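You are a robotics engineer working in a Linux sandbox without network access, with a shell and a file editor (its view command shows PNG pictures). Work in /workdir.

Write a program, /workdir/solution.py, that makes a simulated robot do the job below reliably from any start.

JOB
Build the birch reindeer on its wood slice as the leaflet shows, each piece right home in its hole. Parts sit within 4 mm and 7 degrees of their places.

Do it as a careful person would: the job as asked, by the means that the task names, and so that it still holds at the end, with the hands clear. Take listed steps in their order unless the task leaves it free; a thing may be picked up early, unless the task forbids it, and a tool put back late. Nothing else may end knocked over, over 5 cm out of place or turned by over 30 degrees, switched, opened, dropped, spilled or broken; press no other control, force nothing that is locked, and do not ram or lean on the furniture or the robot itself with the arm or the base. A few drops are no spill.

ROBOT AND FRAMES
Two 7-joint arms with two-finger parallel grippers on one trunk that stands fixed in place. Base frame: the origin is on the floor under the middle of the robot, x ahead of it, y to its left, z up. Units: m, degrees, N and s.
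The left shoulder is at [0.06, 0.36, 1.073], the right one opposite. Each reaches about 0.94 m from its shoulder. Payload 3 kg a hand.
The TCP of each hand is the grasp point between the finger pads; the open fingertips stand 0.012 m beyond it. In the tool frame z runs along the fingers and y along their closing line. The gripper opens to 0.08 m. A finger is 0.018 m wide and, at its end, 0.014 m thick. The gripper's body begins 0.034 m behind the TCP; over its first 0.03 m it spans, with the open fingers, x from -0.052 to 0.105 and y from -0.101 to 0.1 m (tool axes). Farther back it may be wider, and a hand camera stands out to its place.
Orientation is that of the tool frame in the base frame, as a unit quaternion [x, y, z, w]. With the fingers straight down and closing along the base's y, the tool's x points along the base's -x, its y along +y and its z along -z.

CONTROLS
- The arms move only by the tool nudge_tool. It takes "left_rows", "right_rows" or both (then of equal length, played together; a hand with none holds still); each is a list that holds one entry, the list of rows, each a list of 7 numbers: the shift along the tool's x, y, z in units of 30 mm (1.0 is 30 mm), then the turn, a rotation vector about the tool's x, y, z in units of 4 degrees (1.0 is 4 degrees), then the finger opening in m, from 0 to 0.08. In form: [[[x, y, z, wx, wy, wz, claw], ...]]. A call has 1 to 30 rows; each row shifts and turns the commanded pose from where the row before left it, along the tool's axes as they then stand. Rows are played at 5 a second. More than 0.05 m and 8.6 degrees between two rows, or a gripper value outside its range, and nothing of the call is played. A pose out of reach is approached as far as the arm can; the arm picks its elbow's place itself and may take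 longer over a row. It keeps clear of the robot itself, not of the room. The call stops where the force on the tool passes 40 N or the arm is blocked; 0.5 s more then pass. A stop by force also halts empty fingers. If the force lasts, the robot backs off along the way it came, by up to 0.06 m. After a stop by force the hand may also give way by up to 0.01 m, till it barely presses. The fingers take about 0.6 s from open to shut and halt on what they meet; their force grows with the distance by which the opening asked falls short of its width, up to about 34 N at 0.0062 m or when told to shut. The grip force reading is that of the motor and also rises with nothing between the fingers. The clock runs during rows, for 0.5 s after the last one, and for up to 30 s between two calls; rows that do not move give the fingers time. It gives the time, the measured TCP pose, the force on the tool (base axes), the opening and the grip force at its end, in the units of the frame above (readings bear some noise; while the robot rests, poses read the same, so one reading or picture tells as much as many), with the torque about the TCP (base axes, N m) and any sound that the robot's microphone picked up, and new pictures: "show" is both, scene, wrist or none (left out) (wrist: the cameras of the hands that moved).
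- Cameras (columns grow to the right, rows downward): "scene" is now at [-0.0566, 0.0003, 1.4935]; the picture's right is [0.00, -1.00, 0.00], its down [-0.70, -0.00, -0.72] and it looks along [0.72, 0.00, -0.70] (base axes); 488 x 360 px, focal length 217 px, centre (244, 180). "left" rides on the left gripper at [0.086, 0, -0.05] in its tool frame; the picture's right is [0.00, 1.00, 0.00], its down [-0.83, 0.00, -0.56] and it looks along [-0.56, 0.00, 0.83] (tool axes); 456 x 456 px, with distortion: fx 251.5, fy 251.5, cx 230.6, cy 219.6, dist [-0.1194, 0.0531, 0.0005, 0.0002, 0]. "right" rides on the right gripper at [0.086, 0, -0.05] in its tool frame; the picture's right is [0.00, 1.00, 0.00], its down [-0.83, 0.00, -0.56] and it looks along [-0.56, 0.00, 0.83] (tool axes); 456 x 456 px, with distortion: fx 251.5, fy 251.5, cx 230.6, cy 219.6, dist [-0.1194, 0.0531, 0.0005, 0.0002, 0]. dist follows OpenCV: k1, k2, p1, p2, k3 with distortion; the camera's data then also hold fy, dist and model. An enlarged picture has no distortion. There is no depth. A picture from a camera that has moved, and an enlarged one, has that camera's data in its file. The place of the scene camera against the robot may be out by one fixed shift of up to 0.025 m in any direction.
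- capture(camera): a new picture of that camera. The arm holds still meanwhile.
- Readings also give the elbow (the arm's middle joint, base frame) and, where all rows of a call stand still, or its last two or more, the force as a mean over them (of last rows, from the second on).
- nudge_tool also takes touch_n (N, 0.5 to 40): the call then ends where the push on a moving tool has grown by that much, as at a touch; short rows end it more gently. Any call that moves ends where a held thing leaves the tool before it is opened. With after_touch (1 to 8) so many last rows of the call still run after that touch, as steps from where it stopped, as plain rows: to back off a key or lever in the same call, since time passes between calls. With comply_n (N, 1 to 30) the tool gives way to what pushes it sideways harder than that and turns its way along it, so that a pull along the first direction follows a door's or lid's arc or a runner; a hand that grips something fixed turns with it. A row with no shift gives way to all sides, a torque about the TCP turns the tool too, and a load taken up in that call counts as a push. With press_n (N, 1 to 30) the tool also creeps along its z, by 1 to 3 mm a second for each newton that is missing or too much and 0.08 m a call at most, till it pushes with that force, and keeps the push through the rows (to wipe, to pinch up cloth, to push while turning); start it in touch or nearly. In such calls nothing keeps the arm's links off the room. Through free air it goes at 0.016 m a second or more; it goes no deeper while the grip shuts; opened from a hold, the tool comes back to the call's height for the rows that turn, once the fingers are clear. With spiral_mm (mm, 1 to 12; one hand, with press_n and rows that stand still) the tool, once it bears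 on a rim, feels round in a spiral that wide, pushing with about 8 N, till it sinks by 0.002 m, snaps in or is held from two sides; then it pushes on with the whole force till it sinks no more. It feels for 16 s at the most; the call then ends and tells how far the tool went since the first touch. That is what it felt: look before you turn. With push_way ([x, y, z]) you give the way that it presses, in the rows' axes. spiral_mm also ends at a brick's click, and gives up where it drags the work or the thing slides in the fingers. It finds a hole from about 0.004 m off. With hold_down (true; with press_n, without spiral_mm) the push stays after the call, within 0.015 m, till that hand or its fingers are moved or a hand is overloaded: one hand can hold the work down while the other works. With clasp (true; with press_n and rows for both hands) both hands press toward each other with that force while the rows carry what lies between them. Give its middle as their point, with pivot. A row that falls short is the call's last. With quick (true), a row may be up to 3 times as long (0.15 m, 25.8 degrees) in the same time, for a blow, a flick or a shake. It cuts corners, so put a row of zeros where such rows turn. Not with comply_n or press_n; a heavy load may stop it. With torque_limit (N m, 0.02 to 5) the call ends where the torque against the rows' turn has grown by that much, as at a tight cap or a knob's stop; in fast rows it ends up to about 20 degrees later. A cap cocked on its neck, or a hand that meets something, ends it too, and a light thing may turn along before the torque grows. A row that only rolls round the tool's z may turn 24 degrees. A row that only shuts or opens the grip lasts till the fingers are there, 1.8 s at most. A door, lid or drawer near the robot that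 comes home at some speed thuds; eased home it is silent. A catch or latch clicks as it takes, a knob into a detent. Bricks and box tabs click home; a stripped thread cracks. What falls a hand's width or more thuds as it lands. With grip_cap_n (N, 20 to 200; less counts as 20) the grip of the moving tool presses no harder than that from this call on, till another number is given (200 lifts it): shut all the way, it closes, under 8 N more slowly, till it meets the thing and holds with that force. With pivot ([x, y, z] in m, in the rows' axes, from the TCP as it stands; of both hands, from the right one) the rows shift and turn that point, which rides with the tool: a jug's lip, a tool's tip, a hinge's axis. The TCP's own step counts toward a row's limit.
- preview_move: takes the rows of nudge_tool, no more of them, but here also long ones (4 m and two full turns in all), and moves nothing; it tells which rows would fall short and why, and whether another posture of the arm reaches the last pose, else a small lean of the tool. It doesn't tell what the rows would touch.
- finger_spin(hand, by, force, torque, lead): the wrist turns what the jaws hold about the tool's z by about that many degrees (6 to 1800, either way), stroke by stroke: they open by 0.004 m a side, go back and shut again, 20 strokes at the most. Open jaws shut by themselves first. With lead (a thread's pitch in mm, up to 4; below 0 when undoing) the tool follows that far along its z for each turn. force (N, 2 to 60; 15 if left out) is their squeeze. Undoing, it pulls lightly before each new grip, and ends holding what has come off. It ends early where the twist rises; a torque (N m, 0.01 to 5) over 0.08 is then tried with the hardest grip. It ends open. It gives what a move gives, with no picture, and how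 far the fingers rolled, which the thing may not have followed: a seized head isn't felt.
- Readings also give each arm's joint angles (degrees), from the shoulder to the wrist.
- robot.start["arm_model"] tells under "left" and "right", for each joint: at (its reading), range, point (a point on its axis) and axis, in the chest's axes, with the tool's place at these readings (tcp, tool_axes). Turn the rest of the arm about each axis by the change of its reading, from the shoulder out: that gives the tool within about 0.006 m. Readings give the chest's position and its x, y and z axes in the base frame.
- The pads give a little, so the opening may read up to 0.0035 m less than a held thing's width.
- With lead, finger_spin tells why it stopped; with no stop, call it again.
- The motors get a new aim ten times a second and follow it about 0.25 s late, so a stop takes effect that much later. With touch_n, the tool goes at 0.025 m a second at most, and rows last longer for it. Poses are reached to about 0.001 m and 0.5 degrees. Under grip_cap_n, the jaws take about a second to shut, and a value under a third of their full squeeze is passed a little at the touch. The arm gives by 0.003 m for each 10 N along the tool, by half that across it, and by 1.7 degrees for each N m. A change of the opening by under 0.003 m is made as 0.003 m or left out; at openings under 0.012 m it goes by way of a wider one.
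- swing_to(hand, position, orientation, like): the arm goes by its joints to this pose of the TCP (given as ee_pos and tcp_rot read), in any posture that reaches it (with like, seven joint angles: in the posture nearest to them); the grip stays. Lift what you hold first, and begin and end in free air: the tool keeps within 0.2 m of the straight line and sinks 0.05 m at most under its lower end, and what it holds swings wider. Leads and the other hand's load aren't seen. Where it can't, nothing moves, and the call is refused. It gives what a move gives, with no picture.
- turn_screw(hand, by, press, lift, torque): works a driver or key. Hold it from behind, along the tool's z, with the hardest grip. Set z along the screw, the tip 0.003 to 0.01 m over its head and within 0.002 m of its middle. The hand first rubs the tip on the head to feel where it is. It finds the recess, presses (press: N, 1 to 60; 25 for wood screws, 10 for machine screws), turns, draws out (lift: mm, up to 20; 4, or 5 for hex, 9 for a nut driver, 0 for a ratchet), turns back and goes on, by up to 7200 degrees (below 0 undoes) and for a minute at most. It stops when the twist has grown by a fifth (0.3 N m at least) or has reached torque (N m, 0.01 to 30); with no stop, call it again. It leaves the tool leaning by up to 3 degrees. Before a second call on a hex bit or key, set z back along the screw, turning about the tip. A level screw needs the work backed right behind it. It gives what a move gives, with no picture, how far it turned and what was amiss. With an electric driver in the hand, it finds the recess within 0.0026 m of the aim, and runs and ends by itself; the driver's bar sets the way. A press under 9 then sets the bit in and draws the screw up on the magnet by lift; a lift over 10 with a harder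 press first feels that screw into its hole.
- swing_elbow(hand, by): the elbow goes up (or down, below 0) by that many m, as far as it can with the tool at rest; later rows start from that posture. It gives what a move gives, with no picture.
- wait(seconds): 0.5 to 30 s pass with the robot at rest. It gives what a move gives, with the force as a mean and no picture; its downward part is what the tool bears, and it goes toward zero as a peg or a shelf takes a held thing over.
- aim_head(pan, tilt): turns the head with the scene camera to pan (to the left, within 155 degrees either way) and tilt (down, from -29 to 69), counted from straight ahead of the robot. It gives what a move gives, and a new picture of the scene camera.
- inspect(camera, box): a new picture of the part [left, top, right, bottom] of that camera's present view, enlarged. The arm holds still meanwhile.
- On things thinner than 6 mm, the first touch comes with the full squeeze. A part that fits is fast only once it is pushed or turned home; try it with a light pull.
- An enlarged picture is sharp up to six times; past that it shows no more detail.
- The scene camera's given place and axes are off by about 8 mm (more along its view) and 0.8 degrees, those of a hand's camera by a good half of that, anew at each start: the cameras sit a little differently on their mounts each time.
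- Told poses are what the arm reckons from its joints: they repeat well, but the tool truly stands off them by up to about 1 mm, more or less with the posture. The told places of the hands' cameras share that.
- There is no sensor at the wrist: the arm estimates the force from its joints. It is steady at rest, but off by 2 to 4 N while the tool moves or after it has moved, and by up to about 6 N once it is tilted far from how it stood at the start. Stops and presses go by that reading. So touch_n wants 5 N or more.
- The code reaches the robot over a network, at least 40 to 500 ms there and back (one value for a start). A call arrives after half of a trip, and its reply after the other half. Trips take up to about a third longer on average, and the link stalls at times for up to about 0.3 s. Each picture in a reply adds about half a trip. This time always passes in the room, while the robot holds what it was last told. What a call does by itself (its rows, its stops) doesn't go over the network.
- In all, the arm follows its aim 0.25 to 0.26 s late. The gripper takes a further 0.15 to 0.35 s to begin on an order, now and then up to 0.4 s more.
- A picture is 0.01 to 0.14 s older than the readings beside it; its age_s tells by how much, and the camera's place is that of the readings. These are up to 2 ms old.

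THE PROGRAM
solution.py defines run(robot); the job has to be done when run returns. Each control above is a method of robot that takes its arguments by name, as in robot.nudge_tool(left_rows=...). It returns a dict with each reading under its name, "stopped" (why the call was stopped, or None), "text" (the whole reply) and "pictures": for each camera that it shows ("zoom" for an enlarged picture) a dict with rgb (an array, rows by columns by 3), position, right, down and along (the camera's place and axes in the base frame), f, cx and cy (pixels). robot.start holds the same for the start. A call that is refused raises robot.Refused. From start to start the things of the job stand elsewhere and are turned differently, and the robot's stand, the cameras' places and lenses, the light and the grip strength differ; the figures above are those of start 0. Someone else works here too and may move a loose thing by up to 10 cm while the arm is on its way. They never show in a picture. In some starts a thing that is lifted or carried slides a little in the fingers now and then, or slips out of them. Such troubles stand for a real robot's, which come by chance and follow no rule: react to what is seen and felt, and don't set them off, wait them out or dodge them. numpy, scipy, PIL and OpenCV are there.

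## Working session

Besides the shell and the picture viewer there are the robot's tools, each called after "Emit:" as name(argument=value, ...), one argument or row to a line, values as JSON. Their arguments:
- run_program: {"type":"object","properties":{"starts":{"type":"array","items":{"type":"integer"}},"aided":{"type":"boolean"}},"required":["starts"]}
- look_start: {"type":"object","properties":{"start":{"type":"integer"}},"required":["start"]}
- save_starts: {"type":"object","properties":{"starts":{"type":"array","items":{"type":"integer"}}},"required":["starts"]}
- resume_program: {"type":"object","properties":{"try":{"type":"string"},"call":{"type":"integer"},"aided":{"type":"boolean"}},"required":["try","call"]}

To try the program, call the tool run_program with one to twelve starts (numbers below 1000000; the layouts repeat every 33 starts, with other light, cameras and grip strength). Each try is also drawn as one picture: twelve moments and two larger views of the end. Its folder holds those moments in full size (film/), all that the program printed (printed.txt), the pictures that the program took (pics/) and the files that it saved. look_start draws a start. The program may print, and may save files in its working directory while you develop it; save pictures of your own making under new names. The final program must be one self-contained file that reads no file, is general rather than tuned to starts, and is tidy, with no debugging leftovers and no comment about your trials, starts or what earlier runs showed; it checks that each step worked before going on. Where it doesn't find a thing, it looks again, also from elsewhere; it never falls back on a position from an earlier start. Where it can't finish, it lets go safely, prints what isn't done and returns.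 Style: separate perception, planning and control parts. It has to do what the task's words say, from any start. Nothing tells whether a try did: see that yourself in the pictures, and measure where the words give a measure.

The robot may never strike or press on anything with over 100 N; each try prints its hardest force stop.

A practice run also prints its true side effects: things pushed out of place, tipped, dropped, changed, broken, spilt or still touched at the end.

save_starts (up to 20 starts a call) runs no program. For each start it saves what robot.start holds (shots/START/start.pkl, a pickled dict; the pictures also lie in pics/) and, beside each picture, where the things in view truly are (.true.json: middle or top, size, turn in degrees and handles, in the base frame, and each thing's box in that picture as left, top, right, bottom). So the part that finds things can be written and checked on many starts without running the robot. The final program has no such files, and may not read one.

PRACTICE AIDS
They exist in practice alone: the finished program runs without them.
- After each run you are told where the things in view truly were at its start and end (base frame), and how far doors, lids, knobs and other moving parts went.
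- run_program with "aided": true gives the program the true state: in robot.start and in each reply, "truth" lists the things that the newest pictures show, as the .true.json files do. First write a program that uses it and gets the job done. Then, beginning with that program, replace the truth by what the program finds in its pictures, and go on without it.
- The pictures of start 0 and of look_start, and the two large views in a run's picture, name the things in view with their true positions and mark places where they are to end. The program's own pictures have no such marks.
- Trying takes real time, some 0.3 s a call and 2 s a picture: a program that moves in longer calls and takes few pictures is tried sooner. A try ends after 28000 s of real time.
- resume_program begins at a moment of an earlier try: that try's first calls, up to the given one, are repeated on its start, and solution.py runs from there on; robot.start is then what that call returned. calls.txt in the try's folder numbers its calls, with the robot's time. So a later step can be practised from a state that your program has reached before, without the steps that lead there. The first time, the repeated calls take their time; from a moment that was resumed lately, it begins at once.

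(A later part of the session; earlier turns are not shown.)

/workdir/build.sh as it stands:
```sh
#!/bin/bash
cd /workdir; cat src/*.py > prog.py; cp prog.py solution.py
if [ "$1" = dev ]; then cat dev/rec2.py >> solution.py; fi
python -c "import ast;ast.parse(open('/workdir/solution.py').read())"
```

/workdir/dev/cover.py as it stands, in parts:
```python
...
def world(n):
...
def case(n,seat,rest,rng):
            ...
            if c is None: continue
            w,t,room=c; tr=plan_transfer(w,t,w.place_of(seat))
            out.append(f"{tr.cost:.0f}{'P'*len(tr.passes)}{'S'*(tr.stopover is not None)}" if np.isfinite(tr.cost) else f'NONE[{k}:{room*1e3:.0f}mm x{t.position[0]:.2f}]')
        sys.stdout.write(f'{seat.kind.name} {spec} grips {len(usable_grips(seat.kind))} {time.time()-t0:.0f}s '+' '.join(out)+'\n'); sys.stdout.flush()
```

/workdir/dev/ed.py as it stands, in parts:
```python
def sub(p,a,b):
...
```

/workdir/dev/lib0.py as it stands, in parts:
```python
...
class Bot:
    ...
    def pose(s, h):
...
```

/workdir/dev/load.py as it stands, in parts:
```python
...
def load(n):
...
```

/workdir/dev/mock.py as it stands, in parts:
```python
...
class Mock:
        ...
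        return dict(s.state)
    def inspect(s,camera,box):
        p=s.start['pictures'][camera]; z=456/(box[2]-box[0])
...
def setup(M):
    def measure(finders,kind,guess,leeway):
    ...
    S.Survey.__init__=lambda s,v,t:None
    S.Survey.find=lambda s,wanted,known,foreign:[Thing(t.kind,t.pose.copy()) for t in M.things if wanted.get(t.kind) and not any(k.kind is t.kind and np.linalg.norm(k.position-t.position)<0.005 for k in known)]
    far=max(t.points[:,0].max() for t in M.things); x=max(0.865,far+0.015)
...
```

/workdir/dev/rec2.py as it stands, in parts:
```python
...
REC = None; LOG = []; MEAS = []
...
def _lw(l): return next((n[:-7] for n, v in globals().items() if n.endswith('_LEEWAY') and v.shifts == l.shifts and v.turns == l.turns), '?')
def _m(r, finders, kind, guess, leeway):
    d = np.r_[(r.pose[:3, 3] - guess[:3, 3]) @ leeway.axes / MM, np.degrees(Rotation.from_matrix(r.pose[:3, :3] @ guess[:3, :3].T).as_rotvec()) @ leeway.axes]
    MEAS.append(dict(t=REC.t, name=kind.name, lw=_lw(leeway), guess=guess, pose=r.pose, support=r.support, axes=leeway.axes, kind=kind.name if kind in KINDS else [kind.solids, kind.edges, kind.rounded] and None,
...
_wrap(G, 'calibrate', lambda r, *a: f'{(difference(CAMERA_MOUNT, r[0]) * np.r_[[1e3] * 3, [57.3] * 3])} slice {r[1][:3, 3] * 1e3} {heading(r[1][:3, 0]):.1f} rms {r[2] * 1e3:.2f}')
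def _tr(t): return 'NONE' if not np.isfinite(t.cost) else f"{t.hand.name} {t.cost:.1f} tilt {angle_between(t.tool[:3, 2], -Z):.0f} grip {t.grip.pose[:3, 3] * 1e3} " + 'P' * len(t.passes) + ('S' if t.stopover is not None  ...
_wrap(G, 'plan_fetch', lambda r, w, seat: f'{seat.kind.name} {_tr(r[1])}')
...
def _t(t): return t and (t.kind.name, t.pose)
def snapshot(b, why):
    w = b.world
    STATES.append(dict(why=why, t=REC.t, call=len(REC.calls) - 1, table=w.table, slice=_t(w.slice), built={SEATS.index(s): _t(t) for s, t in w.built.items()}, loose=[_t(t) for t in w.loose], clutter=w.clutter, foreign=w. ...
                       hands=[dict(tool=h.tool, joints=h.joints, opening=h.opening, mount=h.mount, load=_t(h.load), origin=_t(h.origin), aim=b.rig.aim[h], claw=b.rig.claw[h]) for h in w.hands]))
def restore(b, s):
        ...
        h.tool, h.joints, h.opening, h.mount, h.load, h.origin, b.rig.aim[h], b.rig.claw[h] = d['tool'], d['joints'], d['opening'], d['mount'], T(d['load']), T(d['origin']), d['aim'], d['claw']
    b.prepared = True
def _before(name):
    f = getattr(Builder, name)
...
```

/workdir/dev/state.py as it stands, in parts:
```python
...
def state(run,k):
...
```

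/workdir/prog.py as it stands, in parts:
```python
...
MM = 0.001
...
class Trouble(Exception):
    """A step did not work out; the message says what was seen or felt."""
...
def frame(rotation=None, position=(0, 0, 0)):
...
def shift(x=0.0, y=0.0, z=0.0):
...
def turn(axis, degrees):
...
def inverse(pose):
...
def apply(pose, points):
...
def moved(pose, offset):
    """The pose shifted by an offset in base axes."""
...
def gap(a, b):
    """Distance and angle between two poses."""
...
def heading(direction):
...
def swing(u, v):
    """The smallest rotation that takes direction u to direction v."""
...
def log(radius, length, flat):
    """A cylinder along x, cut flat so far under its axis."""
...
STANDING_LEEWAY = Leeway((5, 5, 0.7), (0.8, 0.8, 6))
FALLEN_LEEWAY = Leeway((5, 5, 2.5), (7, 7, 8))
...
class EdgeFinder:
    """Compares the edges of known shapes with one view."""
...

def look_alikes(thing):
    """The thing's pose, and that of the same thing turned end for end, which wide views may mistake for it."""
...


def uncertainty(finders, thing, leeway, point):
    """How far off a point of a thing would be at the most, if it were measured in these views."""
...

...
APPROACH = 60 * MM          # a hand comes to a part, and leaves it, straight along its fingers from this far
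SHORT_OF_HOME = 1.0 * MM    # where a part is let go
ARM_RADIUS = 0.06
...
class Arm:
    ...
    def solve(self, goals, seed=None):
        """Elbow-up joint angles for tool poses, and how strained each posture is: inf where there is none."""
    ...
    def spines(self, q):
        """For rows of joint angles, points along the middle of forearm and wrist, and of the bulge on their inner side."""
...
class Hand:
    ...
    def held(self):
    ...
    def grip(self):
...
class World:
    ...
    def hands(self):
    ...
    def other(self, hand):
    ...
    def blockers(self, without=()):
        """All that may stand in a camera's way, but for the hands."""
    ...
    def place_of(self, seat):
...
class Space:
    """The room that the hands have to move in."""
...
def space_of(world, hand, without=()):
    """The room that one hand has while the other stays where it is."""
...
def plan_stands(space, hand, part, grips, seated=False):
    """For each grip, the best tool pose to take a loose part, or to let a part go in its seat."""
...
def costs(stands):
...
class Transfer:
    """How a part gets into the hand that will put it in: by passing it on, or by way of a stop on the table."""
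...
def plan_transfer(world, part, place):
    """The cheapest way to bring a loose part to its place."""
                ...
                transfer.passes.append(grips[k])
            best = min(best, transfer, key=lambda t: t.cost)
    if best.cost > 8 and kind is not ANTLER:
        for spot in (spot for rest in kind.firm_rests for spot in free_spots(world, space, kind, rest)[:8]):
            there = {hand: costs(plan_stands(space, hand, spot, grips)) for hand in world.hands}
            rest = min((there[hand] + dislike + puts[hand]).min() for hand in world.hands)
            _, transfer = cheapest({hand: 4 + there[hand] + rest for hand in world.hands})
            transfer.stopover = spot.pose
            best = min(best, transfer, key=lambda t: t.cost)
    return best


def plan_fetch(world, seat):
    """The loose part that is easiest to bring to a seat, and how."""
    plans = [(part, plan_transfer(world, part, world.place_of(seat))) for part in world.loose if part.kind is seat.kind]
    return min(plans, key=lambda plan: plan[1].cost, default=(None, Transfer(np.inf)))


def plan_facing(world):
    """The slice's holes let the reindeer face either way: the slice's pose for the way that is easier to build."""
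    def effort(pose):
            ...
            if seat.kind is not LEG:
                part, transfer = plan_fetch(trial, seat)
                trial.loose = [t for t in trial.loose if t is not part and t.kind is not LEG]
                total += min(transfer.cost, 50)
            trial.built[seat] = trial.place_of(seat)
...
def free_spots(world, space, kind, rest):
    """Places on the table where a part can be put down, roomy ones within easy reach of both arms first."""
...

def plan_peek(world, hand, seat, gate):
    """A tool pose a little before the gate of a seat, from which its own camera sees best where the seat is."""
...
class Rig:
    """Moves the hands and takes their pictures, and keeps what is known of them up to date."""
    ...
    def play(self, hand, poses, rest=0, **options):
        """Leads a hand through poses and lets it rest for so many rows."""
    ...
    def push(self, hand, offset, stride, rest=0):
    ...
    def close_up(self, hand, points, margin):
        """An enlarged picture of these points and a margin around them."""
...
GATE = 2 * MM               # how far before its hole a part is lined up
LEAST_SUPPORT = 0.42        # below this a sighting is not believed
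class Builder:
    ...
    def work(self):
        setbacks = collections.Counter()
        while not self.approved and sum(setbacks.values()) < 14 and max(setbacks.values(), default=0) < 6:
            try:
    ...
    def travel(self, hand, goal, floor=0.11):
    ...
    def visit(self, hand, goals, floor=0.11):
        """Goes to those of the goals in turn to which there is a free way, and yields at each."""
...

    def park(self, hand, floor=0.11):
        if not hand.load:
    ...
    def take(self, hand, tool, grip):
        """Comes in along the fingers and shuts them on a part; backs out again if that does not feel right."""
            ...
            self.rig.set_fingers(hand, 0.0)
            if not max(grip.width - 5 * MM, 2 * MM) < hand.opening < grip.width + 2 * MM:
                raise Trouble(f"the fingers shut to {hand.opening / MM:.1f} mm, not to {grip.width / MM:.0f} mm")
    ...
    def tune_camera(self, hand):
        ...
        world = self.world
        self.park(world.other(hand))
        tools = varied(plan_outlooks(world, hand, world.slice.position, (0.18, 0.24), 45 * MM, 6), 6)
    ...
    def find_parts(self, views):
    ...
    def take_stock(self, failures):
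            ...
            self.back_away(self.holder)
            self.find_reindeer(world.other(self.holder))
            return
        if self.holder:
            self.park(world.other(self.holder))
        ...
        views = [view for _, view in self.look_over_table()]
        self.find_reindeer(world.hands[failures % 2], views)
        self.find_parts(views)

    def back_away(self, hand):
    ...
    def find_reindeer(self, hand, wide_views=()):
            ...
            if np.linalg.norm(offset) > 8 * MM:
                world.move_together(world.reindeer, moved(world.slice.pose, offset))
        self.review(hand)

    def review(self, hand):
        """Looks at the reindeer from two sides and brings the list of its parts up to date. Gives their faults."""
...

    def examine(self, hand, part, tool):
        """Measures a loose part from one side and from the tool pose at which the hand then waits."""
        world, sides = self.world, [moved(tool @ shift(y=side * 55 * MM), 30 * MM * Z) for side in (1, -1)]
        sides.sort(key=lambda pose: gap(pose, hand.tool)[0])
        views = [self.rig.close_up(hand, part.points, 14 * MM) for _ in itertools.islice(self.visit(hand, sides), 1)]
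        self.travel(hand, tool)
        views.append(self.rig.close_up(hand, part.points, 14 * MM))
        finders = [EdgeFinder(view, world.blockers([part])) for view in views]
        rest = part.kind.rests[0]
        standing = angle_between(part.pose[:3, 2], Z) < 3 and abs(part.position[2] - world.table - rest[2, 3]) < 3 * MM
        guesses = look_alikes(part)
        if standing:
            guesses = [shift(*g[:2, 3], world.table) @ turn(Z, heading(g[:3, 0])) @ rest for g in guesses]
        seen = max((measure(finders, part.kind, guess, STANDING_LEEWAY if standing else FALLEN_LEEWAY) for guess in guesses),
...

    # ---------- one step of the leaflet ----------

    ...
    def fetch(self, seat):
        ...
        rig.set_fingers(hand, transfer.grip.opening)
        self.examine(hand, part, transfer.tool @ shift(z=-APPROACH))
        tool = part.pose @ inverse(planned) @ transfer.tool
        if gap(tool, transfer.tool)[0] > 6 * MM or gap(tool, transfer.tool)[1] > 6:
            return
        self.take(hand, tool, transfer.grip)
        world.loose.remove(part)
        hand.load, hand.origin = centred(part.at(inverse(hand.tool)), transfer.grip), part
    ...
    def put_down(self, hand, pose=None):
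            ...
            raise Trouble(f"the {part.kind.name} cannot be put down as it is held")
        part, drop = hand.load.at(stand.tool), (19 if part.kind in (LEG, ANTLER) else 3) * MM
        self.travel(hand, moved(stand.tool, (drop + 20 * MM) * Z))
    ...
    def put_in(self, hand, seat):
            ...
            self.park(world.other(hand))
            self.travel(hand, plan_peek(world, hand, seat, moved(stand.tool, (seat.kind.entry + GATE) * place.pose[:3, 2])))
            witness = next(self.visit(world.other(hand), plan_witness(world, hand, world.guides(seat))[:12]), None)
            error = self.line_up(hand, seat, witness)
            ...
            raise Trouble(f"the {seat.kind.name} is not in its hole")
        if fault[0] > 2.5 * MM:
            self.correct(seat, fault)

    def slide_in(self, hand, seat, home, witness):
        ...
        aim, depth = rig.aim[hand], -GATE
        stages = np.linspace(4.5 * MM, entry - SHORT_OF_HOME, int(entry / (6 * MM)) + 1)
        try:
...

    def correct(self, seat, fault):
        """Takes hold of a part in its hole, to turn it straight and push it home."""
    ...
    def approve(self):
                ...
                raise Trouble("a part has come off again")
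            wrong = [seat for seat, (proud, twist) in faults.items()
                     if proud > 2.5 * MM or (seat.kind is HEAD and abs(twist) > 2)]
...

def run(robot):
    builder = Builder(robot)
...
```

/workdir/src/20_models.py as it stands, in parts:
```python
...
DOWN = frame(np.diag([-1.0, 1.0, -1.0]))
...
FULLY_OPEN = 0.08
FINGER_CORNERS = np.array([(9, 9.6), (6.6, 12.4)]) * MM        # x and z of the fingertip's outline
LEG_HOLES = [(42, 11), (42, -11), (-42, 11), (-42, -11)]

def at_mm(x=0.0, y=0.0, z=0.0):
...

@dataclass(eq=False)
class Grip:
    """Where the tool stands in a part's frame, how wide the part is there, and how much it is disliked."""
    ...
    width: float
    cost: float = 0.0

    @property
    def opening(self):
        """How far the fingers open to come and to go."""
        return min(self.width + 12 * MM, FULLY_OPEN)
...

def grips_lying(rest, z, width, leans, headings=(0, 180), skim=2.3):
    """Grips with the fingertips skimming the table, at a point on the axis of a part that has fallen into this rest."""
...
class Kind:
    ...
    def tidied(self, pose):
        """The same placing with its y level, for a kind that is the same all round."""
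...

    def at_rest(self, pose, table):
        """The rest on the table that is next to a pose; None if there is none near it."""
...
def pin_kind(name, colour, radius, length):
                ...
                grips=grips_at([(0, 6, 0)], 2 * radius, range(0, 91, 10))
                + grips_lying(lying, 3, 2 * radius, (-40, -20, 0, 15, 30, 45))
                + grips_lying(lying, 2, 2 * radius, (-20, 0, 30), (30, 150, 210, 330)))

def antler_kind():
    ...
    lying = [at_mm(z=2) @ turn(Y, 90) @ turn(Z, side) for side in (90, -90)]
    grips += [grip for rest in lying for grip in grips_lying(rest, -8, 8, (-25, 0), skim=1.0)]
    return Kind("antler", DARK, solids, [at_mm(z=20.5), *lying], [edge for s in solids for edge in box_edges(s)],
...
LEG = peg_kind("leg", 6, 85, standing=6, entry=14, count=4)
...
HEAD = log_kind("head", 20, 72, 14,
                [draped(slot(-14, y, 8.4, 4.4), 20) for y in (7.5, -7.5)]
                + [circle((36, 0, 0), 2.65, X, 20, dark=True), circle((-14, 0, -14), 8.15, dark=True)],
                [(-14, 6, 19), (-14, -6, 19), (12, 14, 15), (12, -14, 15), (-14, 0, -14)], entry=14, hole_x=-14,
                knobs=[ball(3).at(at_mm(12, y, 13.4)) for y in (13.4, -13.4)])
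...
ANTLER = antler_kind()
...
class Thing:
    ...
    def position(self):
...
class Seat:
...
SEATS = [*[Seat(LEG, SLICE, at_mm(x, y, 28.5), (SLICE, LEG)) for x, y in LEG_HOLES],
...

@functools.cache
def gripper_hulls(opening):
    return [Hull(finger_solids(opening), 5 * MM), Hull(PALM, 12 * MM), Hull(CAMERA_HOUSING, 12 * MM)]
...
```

```bash
cd /workdir && cat > /tmp/a.py <<'E'
import sys; sys.path.insert(0,'dev'); sys.path.insert(0,'.')
from cover import *
def why(si,rest,ks):
    seat=SEATS[si]; rng=np.random.default_rng(si)
    for k in range(max(ks)+1):
        c=case((k*7+si)%33,seat,rest,rng)
        if c is None or k not in ks: continue
        w,t,room=c; sp=Space(w); G=usable_grips(t.kind)
        sys.stdout.write(f'{t.kind.name} {k} pos {t.position.round(2)} z-dir {heading(t.pose[:3,2]):.0f} slice {w.slice.position.round(2)} facing {heading(w.slice.pose[:3,0]):.0f}\n')
        for h in w.hands:
            p=costs(plan_stands(sp,h,t,G)); q=costs(plan_stands(sp,h,w.place_of(seat),G,True))
            f=lambda c:''.join('.' if not np.isfinite(x) else str(min(9,int(x))) for x in c)
            sys.stdout.write(f'  {h.name[0]} pick {f(p)} put {f(q)}\n')
        spots=[s for r in t.kind.firm_rests for s in free_spots(w,sp,t.kind,r)[:8]]
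        sys.stdout.write(f'  spots {[(s.position[:2].round(2).tolist(),round(heading(s.pose[:3,2]))) for s in spots[:8]]}\n')
why(6,1,[2,8,12,15,17]); why(11,1,[3,9,12]); why(5,1,[2,5,18])
E
export OMP_NUM_THREADS=1; python /tmp/a.py; cat /tmp/c2.txt | tail -1
```

```text
tail 2 pos [0.83 0.08 0.75] z-dir -8 slice [0.68 0.02 0.76] facing -94
  l pick ............................... put 0000000000000000000..0000000000
  r pick ............................... put 0000000000000000.0....000000000
  spots [([0.6, -0.09], 0), ([0.6, -0.09], 90), ([0.6, -0.09], 180), ([0.6, -0.11], -90), ([0.6, -0.14], 45), ([0.6, -0.14], 135), ([0.65, -0.11], 0), ([0.65, -0.11], 90)]
tail 8 pos [ 0.82 -0.07  0.75] z-dir 112 slice [0.8  0.12 0.76] facing -164
  l pick ............................... put .110000000000000011..1100000000
  r pick ............................... put ...............................
  spots [([0.6, 0.01], 0), ([0.6, 0.01], 90), ([0.6, 0.01], 180), ([0.6, 0.01], -90), ([0.6, -0.04], 45), ([0.6, -0.07], 135), ([0.6, -0.07], -135), ([0.6, -0.07], -45)]
tail 12 pos [ 0.76 -0.26  0.75] z-dir -72 slice [ 0.72 -0.04  0.76] facing -172
  l pick ............................... put .000000000000000011..1100000000
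  r pick ............................... put 0000000000000000011..1100000000
  spots [([0.6, 0.01], -135), ([0.6, 0.01], 45), ([0.6, 0.01], -45), ([0.6, -0.12], 0), ([0.6, -0.12], 90), ([0.6, -0.12], -90), ([0.6, -0.04], 90), ([0.6, -0.04], -90)]
tail 15 pos [ 0.82 -0.24  0.75] z-dir -133 slice [0.75 0.04 0.76] facing 172
  l pick ............................... put .00000000111122........22110000
  r pick ............................... put ...0000000000001011..1100000000
  spots [([0.6, -0.09], 0), ([0.6, -0.09], 90), ([0.6, -0.09], 180), ([0.6, -0.09], -90), ([0.6, 0.11], 0), ([0.6, 0.11], -90), ([0.6, 0.11], 180), ([0.65, -0.09], 0)]
tail 17 pos [ 0.82 -0.01  0.75] z-dir -79 slice [ 0.74 -0.09  0.76] facing -89
  l pick ............................... put 1000000000000000000..1100000000
  r pick ............................... put 0000000000000000.0....000000000
  spots [([0.6, -0.0], 180), ([0.6, -0.0], 0), ([0.73, 0.05], 0), ([0.73, 0.05], 180), ([0.65, -0.0], 0), ([0.65, -0.0], 90), ([0.65, -0.0], 180), ([0.6, -0.18], 90)]
nose 3 pos [0.76 0.1  0.75] z-dir 50 slice [ 0.74 -0.03  0.76] facing 93
  l pick ............................... put 1000000000000000.0...1000000000
  r pick ............................... put ...........1100.0.1..1.0011....
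  spots [([0.6, 0.0], 0), ([0.6, 0.0], 90), ([0.6, 0.0], -135), ([0.6, -0.05], 135), ([0.6, -0.07], 0), ([0.6, -0.07], -90), ([0.62, 0.05], 0), ([0.62, 0.05], 90)]
nose 9 pos [0.73 0.13 0.75] z-dir 12 slice [ 0.76 -0.02  0.76] facing -97
  l pick ............................... put .............22.1.1..1.11......
  r pick ............................... put 1000000000000000.0...1000000000
  spots [([0.6, 0.01], 0), ([0.6, 0.01], 90), ([0.6, 0.01], 180), ([0.6, 0.01], -90), ([0.6, 0.06], -45), ([0.6, -0.06], 0), ([0.6, -0.06], 90), ([0.6, -0.06], 180)]
nose 12 pos [ 0.84 -0.11  0.75] z-dir 88 slice [0.8  0.12 0.76] facing -164
  l pick ............................... put 1111101000000000103..1000000000
  r pick ............................... put 1.11101010000000.0....000000011
  spots [([0.6, 0.0], 0), ([0.6, 0.0], 90), ([0.6, 0.0], 180), ([0.6, 0.0], -90), ([0.6, -0.05], 135), ([0.6, 0.05], 90), ([0.6, 0.05], -90), ([0.6, -0.07], 0)]
neck 2 pos [0.72 0.22 0.75] z-dir 18 slice [0.73 0.08 0.76] facing 91
  l pick ........................................ put 0000000000000000000000000000000000000000
  r pick ........................................ put .00000000001..00000000001..1000000001100
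  spots [([0.6, -0.05], 0), ([0.65, -0.03], 0), ([0.6, -0.13], 0), ([0.62, 0.05], 0), ([0.78, -0.13], 0), ([0.8, -0.08], 0), ([0.65, 0.17], 0), ([0.8, -0.18], 0)]
neck 5 pos [0.79 0.16 0.75] z-dir 177 slice [0.79 0.04 0.76] facing -99
  l pick ........................................ put .00000000010..00000000010..0100000011110
  r pick ........................................ put .000000000012.000000000011.1000000001100
  spots [([0.6, -0.05], 0), ([0.65, -0.05], 0), ([0.62, -0.1], 0), ([0.6, 0.13], 0), ([0.6, -0.15], 0), ([0.65, -0.15], 0), ([0.62, 0.18], 0), ([0.62, -0.2], 0)]
neck 18 pos [0.82 0.25 0.75] z-dir -103 slice [ 0.74 -0.03  0.76] facing 93
  l pick ........................................ put 0000000000000000000000000000000000000000
  r pick ........................................ put 0000000000.0.000000000000..0.00000001100
  spots [([0.6, 0.08], 0), ([0.65, 0.08], 0), ([0.6, 0.13], 0), ([0.62, -0.14], 0), ([0.65, 0.13], 0), ([0.6, -0.19], 0), ([0.62, 0.01], 0), ([0.6, -0.24], 0)]
head 8:1 grips 202 178s 10P 10P 10P 10P 10P 10P 10P NONE[7:21mm x0.80] 10P 10P 10P 10P 10P 12P 10P 10P 10P 10P 11P 14P
```

```bash
cd /workdir && cat > /tmp/e.py <<'E'
import sys; sys.path.insert(0,'dev')
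from ed import *
between('mod','def grips_lying(','@dataclass(eq=False)\nclass Kind','''def skimming(height, lean, skim):
    """The tool over a point that is so high above the table, leaning towards x, its fingertips no lower than the skim."""
    sine, cosine = abs(np.sin(np.radians(lean))), np.cos(np.radians(lean))
    back = ((FINGER_CORNERS @ (sine, cosine)).max() + skim - height) / cosine
    return turn(Y, lean) @ shift(z=max(0.0, back)) @ DOWN


def grips_lying(rest, z, width, leans, skim=SKIM):
    """Grips at a point on the axis of a part that has fallen into a rest along x."""
    point = apply(rest, z * MM * Z)
    return [Grip(inverse(rest) @ shift(*point) @ skimming(point[2], lean, skim) @ turn(Z, way), width * MM, 2.5)
            for lean in leans for way in (0, 180)]


''')
sub('mod','LEG_HOLES = ','SKIM, CLOSE_SKIM = 2.3 * MM, 1.0 * MM                         # how far over the table it takes a low thing, and a flat one\nLEG_HOLES = ')
sub('mod','skim=1.0)','CLOSE_SKIM)')
sub('mod','''(-40, -20, 0, 15, 30, 45))
                + grips_lying(lying, 2, 2 * radius, (-20, 0, 30), (30, 150, 210, 330)))''','''(-40, -20, 0, 15, 30, 45)))''')
sub('mod','''    cost: float = 0.0

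    @property
    def opening''','''    cost: float = 0.0
    rough: bool = False     # the part may turn as the fingers shut, and then be thinner

    @property
    def opening''')
between('mod','@functools.cache\ndef usable_grips','@functools.cache\ndef passing_costs','''def fits(kind, grip):
    """Whether the gripper can come to a grip and shut on it without touching the part elsewhere."""
    points = apply(inverse(grip.pose), kind.points)
    coming = np.concatenate([points + back * MM * Z for back in (0, 15, 30, 45)])
    return (room_around(gripper_hulls(grip.width + 4 * MM), points, 5 * MM) > 1.5 * MM
            and room_around(gripper_hulls(grip.opening), coming, 5 * MM) > 3 * MM)


@functools.cache
def usable_grips(kind):
    return [grip for grip in kind.grips if fits(kind, grip)]


def rough_grips(part):
    """Grips from above at all headings, that do no more than get hold of a part as it lies."""
    points, grips = part.points, []
    middle = part.position if part.kind.spins else points.mean(0)
    height, skim = middle[2] - points[:, 2].min(), CLOSE_SKIM if part.kind is ANTLER else SKIM
    for towards, lean in itertools.product(range(0, 360, 15), (-40, -20, 0, 20, 40)):
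        tool = shift(*middle) @ turn(Z, towards) @ skimming(height, lean, skim)
        x, y, _ = apply(inverse(tool), points).T
        between = y[np.abs(x) < 13 * MM]
        width = round(np.ptp(between), 3)
        pose = inverse(part.pose) @ tool @ shift(y=between.min() + width / 2)
        grips.append(Grip(pose, width, width / (25 * MM) + abs(lean) / 40, rough=True))
    return [grip for grip in grips if grip.width < FULLY_OPEN - 10 * MM and fits(part.kind, grip)]


''')
sub('pla','''            best = min(best, transfer, key=lambda t: t.cost)
    return best

''','''            best = min(best, transfer, key=lambda t: t.cost)
    return best


def plan_rescue(world, part):
    """A way to get a part out of a tight spot: any hold on it, and a roomy place to lay it as it lies now."""
    space, grips, best = Space(world, [part]), rough_grips(part), Transfer(np.inf)
    spots = free_spots(world, space, part.kind, frame(part.pose[:3, :3]))[:8]
    for hand in world.hands if grips else ():
        picks = plan_stands(space, hand, part, grips)
        for k in np.argsort(costs(picks) + [grip.cost for grip in grips])[:4]:
            for spot in spots:
                cost = 15 + picks[k].cost + grips[k].cost + plan_stands(space, hand, spot, [grips[k]])[0].cost
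                if cost < best.cost:
                    best = Transfer(cost, hand, grips[k], picks[k].tool, stopover=spot.pose)
    return best

''')
sub('pla','''    return min(plans, key=lambda plan: plan[1].cost, default=(None, Transfer(np.inf)))
''','''    if all(transfer.cost > 25 for _, transfer in plans):
        plans += [(part, plan_rescue(world, part)) for part, _ in plans]
    return min(plans, key=lambda plan: plan[1].cost, default=(None, Transfer(np.inf)))
''')
sub('pla','''                part, transfer = plan_fetch(trial, seat)
''','''                part, transfer = plan_fetch(trial, seat)
''')
sub('pla','total += min(transfer.cost, 50)','total += 50 if not np.isfinite(transfer.cost) or transfer.grip.rough else transfer.cost')
sub('dev/cover.py','tr=plan_transfer(w,t,w.place_of(seat))','w.loose=[o for o in w.loose if o.kind is not t.kind]+[t]; w.clutter=w.clutter+(0.015,0,0); tr=plan_fetch(w,seat)[1]')
sub('dev/cover.py',"{'S'*(tr.stopover is not None)}","{'SR'[tr.grip.rough]*(tr.stopover is not None)}")
E
python /tmp/e.py && ./build.sh dev; export OMP_NUM_THREADS=1; (timeout 560 python dev/cover.py 20 0:1 5:1 6:1 7:1 > /tmp/c1.txt 2>&1 &) ; timeout 560 python dev/cover.py 20 11:1 9:1 10:2 8:1 > /tmp/c2.txt 2>&1; sleep 5; cat /tmp/c1.txt /tmp/c2.txt
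```

```text
leg 0:1 grips 40 19s 5 4 4 4 4 5 6 4 4 4 5 4 4 4 5 4 4 4 5 4
neck 5:1 grips 40 94s 4 4 21R 4 4 19R 4 5 4 4 4 4 5 4 4 7 4 4 19R 7
tail 6:1 grips 31 92s 4 NONE[1:11mm x0.86] NONE[2:20mm x0.83] 20R 4 19R 4 5 18R 4 6 5 19R 4 NONE[14:6mm x0.71] 20R 5 NONE[17:20mm x0.82] 14S 5
collar 7:1 grips 11 31s 3 6 4 3 3 5 3 3 4 3 3 4 3 3 4 11S 7 6 17R 11S
nose 11:1 grips 31 84s 4 4 4 23R 20R 4 NONE[6:13mm x0.84] 4 4 18R 18R 5 19R 4 17R 5 4 4 19R 20R
antler 9:1 grips 138 15s 12P 11P 10P 11P 10P 11P 10P 21R 21R 10P 22R 21R 13P 12P 11P 10P 20PP 21R 22R 10P
antler 10:2 grips 138 9s 12P 10P 10P 12P 12P 11P 11P 12P 12P 11P 10P 10P 14P 21R 10P 10P 10P 10P 22R 11P
head 8:1 grips 202 190s 10P 10P 10P 10P 10P 10P 10P NONE[7:21mm x0.80] 10P 10P 10P 10P 10P 12P 10P 10P 10P 10P 11P 14P
```

```bash
cd /workdir && cat > /tmp/e.py <<'E'
import sys; sys.path.insert(0,'dev')
from ed import *
sub('pla','def plan_peek(','''def plan_side_looks(world, hand, tool):
    """Roomy tool poses beside and above one that waits over a part, the lowest first."""
    poses = [moved(tool @ shift(y=side * (40 + rise / 2) * MM), rise * MM * Z) for rise in (30, 70, 120) for side in (1, -1)]
    space, hulls, (q, strain) = space_of(world, hand), hand.hulls, hand.arm.solve(poses)
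    return [pose for pose, spine, cost in zip(poses, hand.arm.spines(q), strain)
            if np.isfinite(cost) and min(space.room(hulls, pose, spine, 20 * MM)) >= 20 * MM]


def plan_peek(''')
between('job','    def examine(self, hand, part, tool):','    # ---------- one step','''    def examine(self, hand, part, tool):
        """Measures a loose part from one side and from the tool pose at which the hand then waits."""
        world, kind, sides = self.world, part.kind, plan_side_looks(self.world, hand, tool)
        views = [self.rig.close_up(hand, part.points, 14 * MM) for _ in itertools.islice(self.visit(hand, sides), 1)]
        self.travel(hand, tool)
        views.append(self.rig.close_up(hand, part.points, 14 * MM))
        seen = measure_loose([EdgeFinder(view, world.blockers([part])) for view in views], part, world.table)
        if seen.support < LEAST_SUPPORT:
            world.refuted.append(part)
            raise Trouble(f"the {kind.name} is not where it was")
        part.pose = kind.tidied(seen.pose)

''')
between('edg','def look_alikes(thing):','def uncertainty(','''def measure_loose(finders, thing, table):
    """The best sighting of a loose thing that wide views have shown. They may have mistaken its one end for the other."""
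    kind, middle = thing.kind, 17 if thing.kind is ANTLER else 0
    guesses = [thing.pose] + ([] if kind.spins else [thing.pose @ at_mm(middle) @ turn(Z, 180) @ at_mm(-middle)])
    resting = [pose for guess in guesses if (pose := kind.at_rest(guess, table)) is not None]
    sightings = [measure(finders, kind, pose, STANDING_LEEWAY) for pose in resting]
    if max([s.support for s in sightings], default=0) < 0.65:
        for guess in guesses:
            seen = measure(finders, kind, guess, FALLEN_LEEWAY)
            sightings.append(replace(seen, support=seen.support - 0.06 * bool(resting)))
    return max(sightings, key=lambda s: s.support)


''')
sub('job','if not max(grip.width - 5 * MM, 2 * MM) < hand.opening','if not max(0.0 if grip.rough else grip.width - 5 * MM, 2 * MM) < hand.opening')
sub('job','''    def park(self, hand, floor=0.11):''','''    @contextlib.contextmanager
    def trying(self, tool):
        """Notes a tool pose as one to be avoided, if what is done with it goes wrong."""
        try:
            yield
        except Trouble:
            self.world.shunned.append(tool)
            raise

    def park(self, hand, floor=0.11):''')
sub('job','''        self.examine(hand, part, transfer.tool @ shift(z=-APPROACH))
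        tool = part.pose @ inverse(planned) @ transfer.tool
        if gap(tool, transfer.tool)[0] > 6 * MM or gap(tool, transfer.tool)[1] > 6:
            return
        self.take(hand, tool, transfer.grip)
''','''        with self.trying(transfer.tool):
            self.examine(hand, part, transfer.tool @ shift(z=-APPROACH))
            tool = part.kind.aligned(part.pose, planned) @ inverse(planned) @ transfer.tool
            if gap(tool, transfer.tool)[0] > 6 * MM or gap(tool, transfer.tool)[1] > 6:
                return
            self.take(hand, tool, transfer.grip)
''')
sub('mod','''    def at_rest(self''','''    def aligned(self, pose, other):
        """The same placing, turned as much like another as this kind's symmetry allows."""
        if not self.spins:
            return pose
        axis = pose[:3, 2] * (-1 if self.twins and pose[:3, 2] @ other[:3, 2] < 0 else 1)
        return frame((swing(other[:3, 2], axis) @ other)[:3, :3], pose[:3, 3])

    def at_rest(self''')
sub('job','''            self.travel(hand, plan_peek(world, hand, seat, moved(stand.tool, (seat.kind.entry + GATE) * place.pose[:3, 2])))
''','''            with self.trying(stand.tool):
                self.travel(hand, plan_peek(world, hand, seat, moved(stand.tool, (seat.kind.entry + GATE) * place.pose[:3, 2])))
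''')
sub('job','(19 if part.kind in (LEG, ANTLER) else 3) * MM','(19 if part.kind in (LEG, ANTLER) and abs(part.pose[2, 2]) > 0.9 else 3) * MM')
sub('job','entry - SHORT_OF_HOME, int(','entry - SHORT_OF_HOME * out[2], int(')
sub('pla','# where a part is let go','# how far above its place a part is let go')
# mending by a free hand
sub('job','''            self.find_reindeer(world.other(self.holder))
            return
''','''            self.mend(self.find_reindeer(world.other(self.holder)), 6)
            return
''')
sub('job','''        self.find_reindeer(world.hands[failures % 2], views)
        self.find_parts(views)
''','''        faults = self.find_reindeer(world.hands[failures % 2], views)
        self.find_parts(views)
        self.mend(faults, 6)
''')
sub('job','''moved(world.slice.pose, offset))
        self.review(hand)
''','''moved(world.slice.pose, offset))
        return self.review(hand)
''')
between('job','    def correct(self, seat, fault):','        self.park(world.other(hand))','''    def mend(self, faults, twist_allowed):
        """Corrects the first part that is not right home or not straight, and gives its seat if there is one."""
        for seat, (proud, twist) in faults.items():
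            if proud > 2.5 * MM or (seat.kind is HEAD and abs(twist) > twist_allowed):
                self.correct(seat, proud, twist)
                return seat
        return None

    def correct(self, seat, proud, twist):
        """Takes hold of a part in its hole, if a free hand can reach it, to turn it straight and push it home."""
        world, part = self.world, self.world.built[seat]
        space, grips = Space(world, [part]), usable_grips(seat.kind)
        _, hand, grip, tool = min(((stand.cost + grip.cost, hand, grip, stand.tool) for hand in world.hands if not hand.load
                                   for grip, stand in zip(grips, plan_stands(space, hand, part, grips))), key=lambda o: o[0])
        if tool is None:
            return
''')
sub('job','''        if fault[0] > 2.5 * MM:
            self.correct(seat, fault)
''','''        self.mend({seat: fault}, 6)
''')
between('job','            wrong = [seat for seat, (proud','def run(robot)','''            wrong = self.mend(faults, 2)
            if not wrong:
                self.approved = True
                return
        raise Trouble(f"the {wrong.kind.name} does not stay right in its place")


''')
sub('job','sum(setbacks.values()) < 14 and max(setbacks.values(), default=0) < 6','sum(setbacks.values()) < 24 and max(setbacks.values(), default=0) < 8')
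sub('rec',"""'P' * len(t.passes) + ('S' if t.stopover is not None else '')""","""'P' * len(t.passes) + ('SR'[t.grip.rough] if t.stopover is not None else '')""")
sub('rec','foreign=w.foreign,\n','foreign=w.foreign, refuted=[_t(t) for t in w.refuted], shunned=list(w.shunned),\n')
sub('rec','    b.prepared = True\n',"    b.prepared = True; w.refuted = [T(t) for t in s.get('refuted', [])]; w.shunned = s.get('shunned', [])\n")
sub('rec',"def _m(r, finders, kind, guess, leeway):\n","QUIET = [0]\ndef _m(r, finders, kind, guess, leeway):\n    if sys._getframe(2).f_code.co_name in ('measure_turned', '<listcomp>') and sys._getframe(2).f_locals.get('seen') is not None and r.support < sys._getframe(2).f_locals['seen'].support + 0.05 and 'axis' in sys._getframe(2).f_locals: return\n")
sub('dev/mock.py','lambda s,wanted,known,foreign:','lambda s,wanted,known,foreign,refuted=():')
sub('dev/mock.py','    def inspect(s','''    def swing_to(s,hand,position,orientation,like):
        s.state.update({hand+'_ee_pos':position,hand+'_tcp_rot':orientation,hand+'_joint angles':like,'text':''}); s.state['t']+=2
        if hand in s.held: s.held[hand][0].pose=s.tool(hand)@s.held[hand][1]
        return dict(s.state)
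    def inspect(s''')
E
python /tmp/e.py && cat > dev/drop.py <<'E'

# ---- practice drops: the fingers open once per kind, while the hand rises after a pick ----
DROPS = {}
_follow = Rig.follow
def follow(rig, hand, route):
    if hand.load and DROPS.get(hand.load.kind.name, 0) > 0 and sys._getframe(2).f_code.co_name == 'put_in':
        DROPS[hand.load.kind.name] -= 1
        rng = np.random.default_rng(int(REC.t)); load, hand.load = hand.load, None
        rig.push(hand, rng.uniform(0.04, 0.09) * Z, 0.02)
        rig.claw[hand] = hand.opening + 0.008; rig.push(hand, 0.03 * Z + rng.normal(size=3) * (0.008, 0.008, 0), 0.008)
        hand.load = load; log('PRACTICE DROP', load.kind.name); rig.claw[hand] = 0.0; rig.play(hand, [rig.aim[hand]], rest=5)
        return
    _follow(rig, hand, route)
Rig.follow = follow
E
./build.sh dev; export OMP_NUM_THREADS=1; (timeout 500 python dev/mock.py 29 16 24 > /tmp/c1.txt 2>&1 &) ; timeout 500 python dev/mock.py 32 9 4 > /tmp/c2.txt 2>&1; sleep 20; cat /tmp/c1.txt /tmp/c2.txt
```

```text
== 29: sim 765s cpu 52s calls 579 pics 102
 753.4 >> Setback: there is no free way for the right hand.
 753.4 >> Setback: there is no free way for the right hand.
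 753.4 >> Setback: there is no free way for the right hand.
 753.4 >> Setback: there is no free way for the right hand.
 753.4 >> Setback: there is no free way for the right hand.
 753.4 >> Setback: there is no free way for the right hand.
 753.4 >> Setback: there is no free way for the right hand.
 753.4 >> Setback: there is no free way for the right hand.
 765.3 >> Not done: the final check
== 16: sim 618s cpu 61s calls 465 pics 86
 331.6 >> Setback: no way was found to bring the body to its place.
 396.7 >> The body is in its hole after all.
 396.7 >> The neck is in its hole after all.
 396.7 >> The tail is in its hole after all.
 396.7 >> The collar is in its hole after all.
 396.7 >> The head is in its hole after all.
 396.7    ?? few samples antler 4
 585.8    ?? few samples head 19
 612.6    ?? few samples leg 12
 618.1 >> The reindeer is built, and every piece was seen in its place.
== 32: sim 789s cpu 57s calls 601 pics 104
 789.3 >> The reindeer is built, and every piece was seen in its place.
== 9: sim 785s cpu 51s calls 591 pics 104
 784.9 >> The reindeer is built, and every piece was seen in its place.
== 4: sim 971s cpu 53s calls 721 pics 128
 727.0 >> Setback: there is no free way for the right hand.
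 752.9 >> The antler is in its hole after all.
 752.9    ?? few samples nose 17
 752.9    ?? few samples leg 0
 752.9 >> Setback: there is no free way for the left hand.
 777.9    ?? few samples nose 17
 777.9    ?? few samples leg 0
 777.9 >> Setback: there is no free way for the left hand.
 802.9    ?? few samples nose 17
 802.9    ?? few samples leg 0
 802.9 >> Setback: there is no free way for the left hand.
 885.6    ?? few samples nose 20
 885.6    ?? few samples leg 13
 885.6    ?? few samples leg 16
 970.6 >> The reindeer is built, and every piece was seen in its place.
```

```bash
cd /workdir && ls && wc -l src/* && cat build.sh && ls dev && tail -n 5 /tmp/mock*.txt | cut -c1-200 | tail -n 80
```

```text
build.sh
dev
lay.py
mont.py
pics
plotlay.py
prog.py
runs
shots
solution.py
src
start0
    33 src/00_head.py
   199 src/10_geometry.py
   391 src/20_models.py
   225 src/30_perception.py
   226 src/35_edges.py
   557 src/40_planning.py
   105 src/50_control.py
   480 src/60_job.py
  2216 total
#!/bin/bash
cd /workdir; cat src/*.py > prog.py; cp prog.py solution.py
if [ "$1" = dev ]; then cat dev/rec2.py >> solution.py; fi
python -c "import ast;ast.parse(open('/workdir/solution.py').read())"
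ba0.py
col.py
cover.py
drop.py
e1.py
e10.py
e2.py
e3.py
e4.py
e5.py
e6.py
e7.py
e8.py
e9.py
ed.py
kin_dev.py
lib0.py
load.py
meas.py
meas_antler.py
meas_tab.py
mock.py
mounts.pkl
near.py
reach.py
rec.py
rec2.py
refit.py
shapes_dev.py
state.py
t1.py
t2.py
t3.py
tedge.py
thand.py
tplan.py
track.py
tsurvey.py
vmeas.py
vsurvey.py
vworld.py
==> /tmp/mock16.txt <==
 612.6 check head proud 0.6 twist 0.0 
 612.6 check antler proud -0.0 twist -0.0 
 612.6 check antler proud -0.0 twist -0.0 
 612.6 check nose proud -0.0 twist -0.0 
 618.1 >> The reindeer is built, and every piece was seen in its place.
==> /tmp/mock18.txt <==
 714.2 check head proud 0.0 twist 0.0 
 714.2 check antler proud 0.0 twist 0.0 
 714.2 check antler proud 0.0 twist 0.0 
 714.2 check nose proud 0.0 twist 0.0 
 722.6 >> The reindeer is built, and every piece was seen in its place.
==> /tmp/mock20.txt <==
 682.0 check head proud -0.0 twist 0.0 
 682.0 check antler proud 0.0 twist 0.0 
 682.0 check antler proud -0.0 twist 0.0 
 682.0 check nose proud -0.0 twist 0.0 
 690.4 >> The reindeer is built, and every piece was seen in its place.
==> /tmp/mock24.txt <==
 723.9 -- S85 call 552 put_down
 723.9 >> Setback: there is no free way for the left hand.
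 723.9 -- S86 call 552 put_down
 723.9 >> Not done: clearing the left hand, as there is no free way for the left hand.
 723.9 >> Not done: nose
==> /tmp/mock28.txt <==
 489.5 plan_review [array([ 0.05, -0.22,  0.21]), array([-0.25,  0.08,  0.17])] 
 499.3 check leg proud 0.0 twist 0.0 
 499.3 plan_fetch leg NONE 
 499.3 >> Setback: no leg is to be seen.
 504.8 >> Not done: leg, leg, leg, body, neck, tail, collar, head, antler, antler, nose
==> /tmp/mock29.txt <==
 753.4 -- S30 call 571 take_stock
 753.4 >> Setback: there is no free way for the right hand.
 753.4 -- S31 call 571 take_stock
 753.4 >> Setback: there is no free way for the right hand.
 765.3 >> Not done: the final check
==> /tmp/mock32.txt <==
 783.8 check head proud 0.6 twist 0.0 
 783.8 check antler proud -0.0 twist -0.0 
 783.8 check antler proud -0.0 twist -0.0 
 783.8 check nose proud -0.0 twist -0.0 
 789.3 >> The reindeer is built, and every piece was seen in its place.
==> /tmp/mock4.txt <==
 965.1 check head proud 0.6 twist 0.0 
 965.1 check antler proud -0.0 twist -0.0 
 965.1 check antler proud -0.0 twist 0.0 
 965.1 check nose proud -0.0 twist -0.0 
 970.6 >> The reindeer is built, and every piece was seen in its place.
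==> /tmp/mock8.txt <==
 748.2 check head proud -0.0 twist -0.0 
 748.2 check antler proud 0.0 twist 0.0 
 748.2 check antler proud 0.0 twist -0.0 
 748.2 check nose proud 0.0 twist 0.0 
 754.5 >> The reindeer is built, and every piece was seen in its place.
==> /tmp/mock9.txt <==
 779.4 check head proud 0.6 twist -0.0 
 779.4 check antler proud -0.0 twist 0.0 
 779.4 check antler proud -0.0 twist 0.0 
 779.4 check nose proud -0.0 twist 0.0 
 784.9 >> The reindeer is built, and every piece was seen in its place.
```

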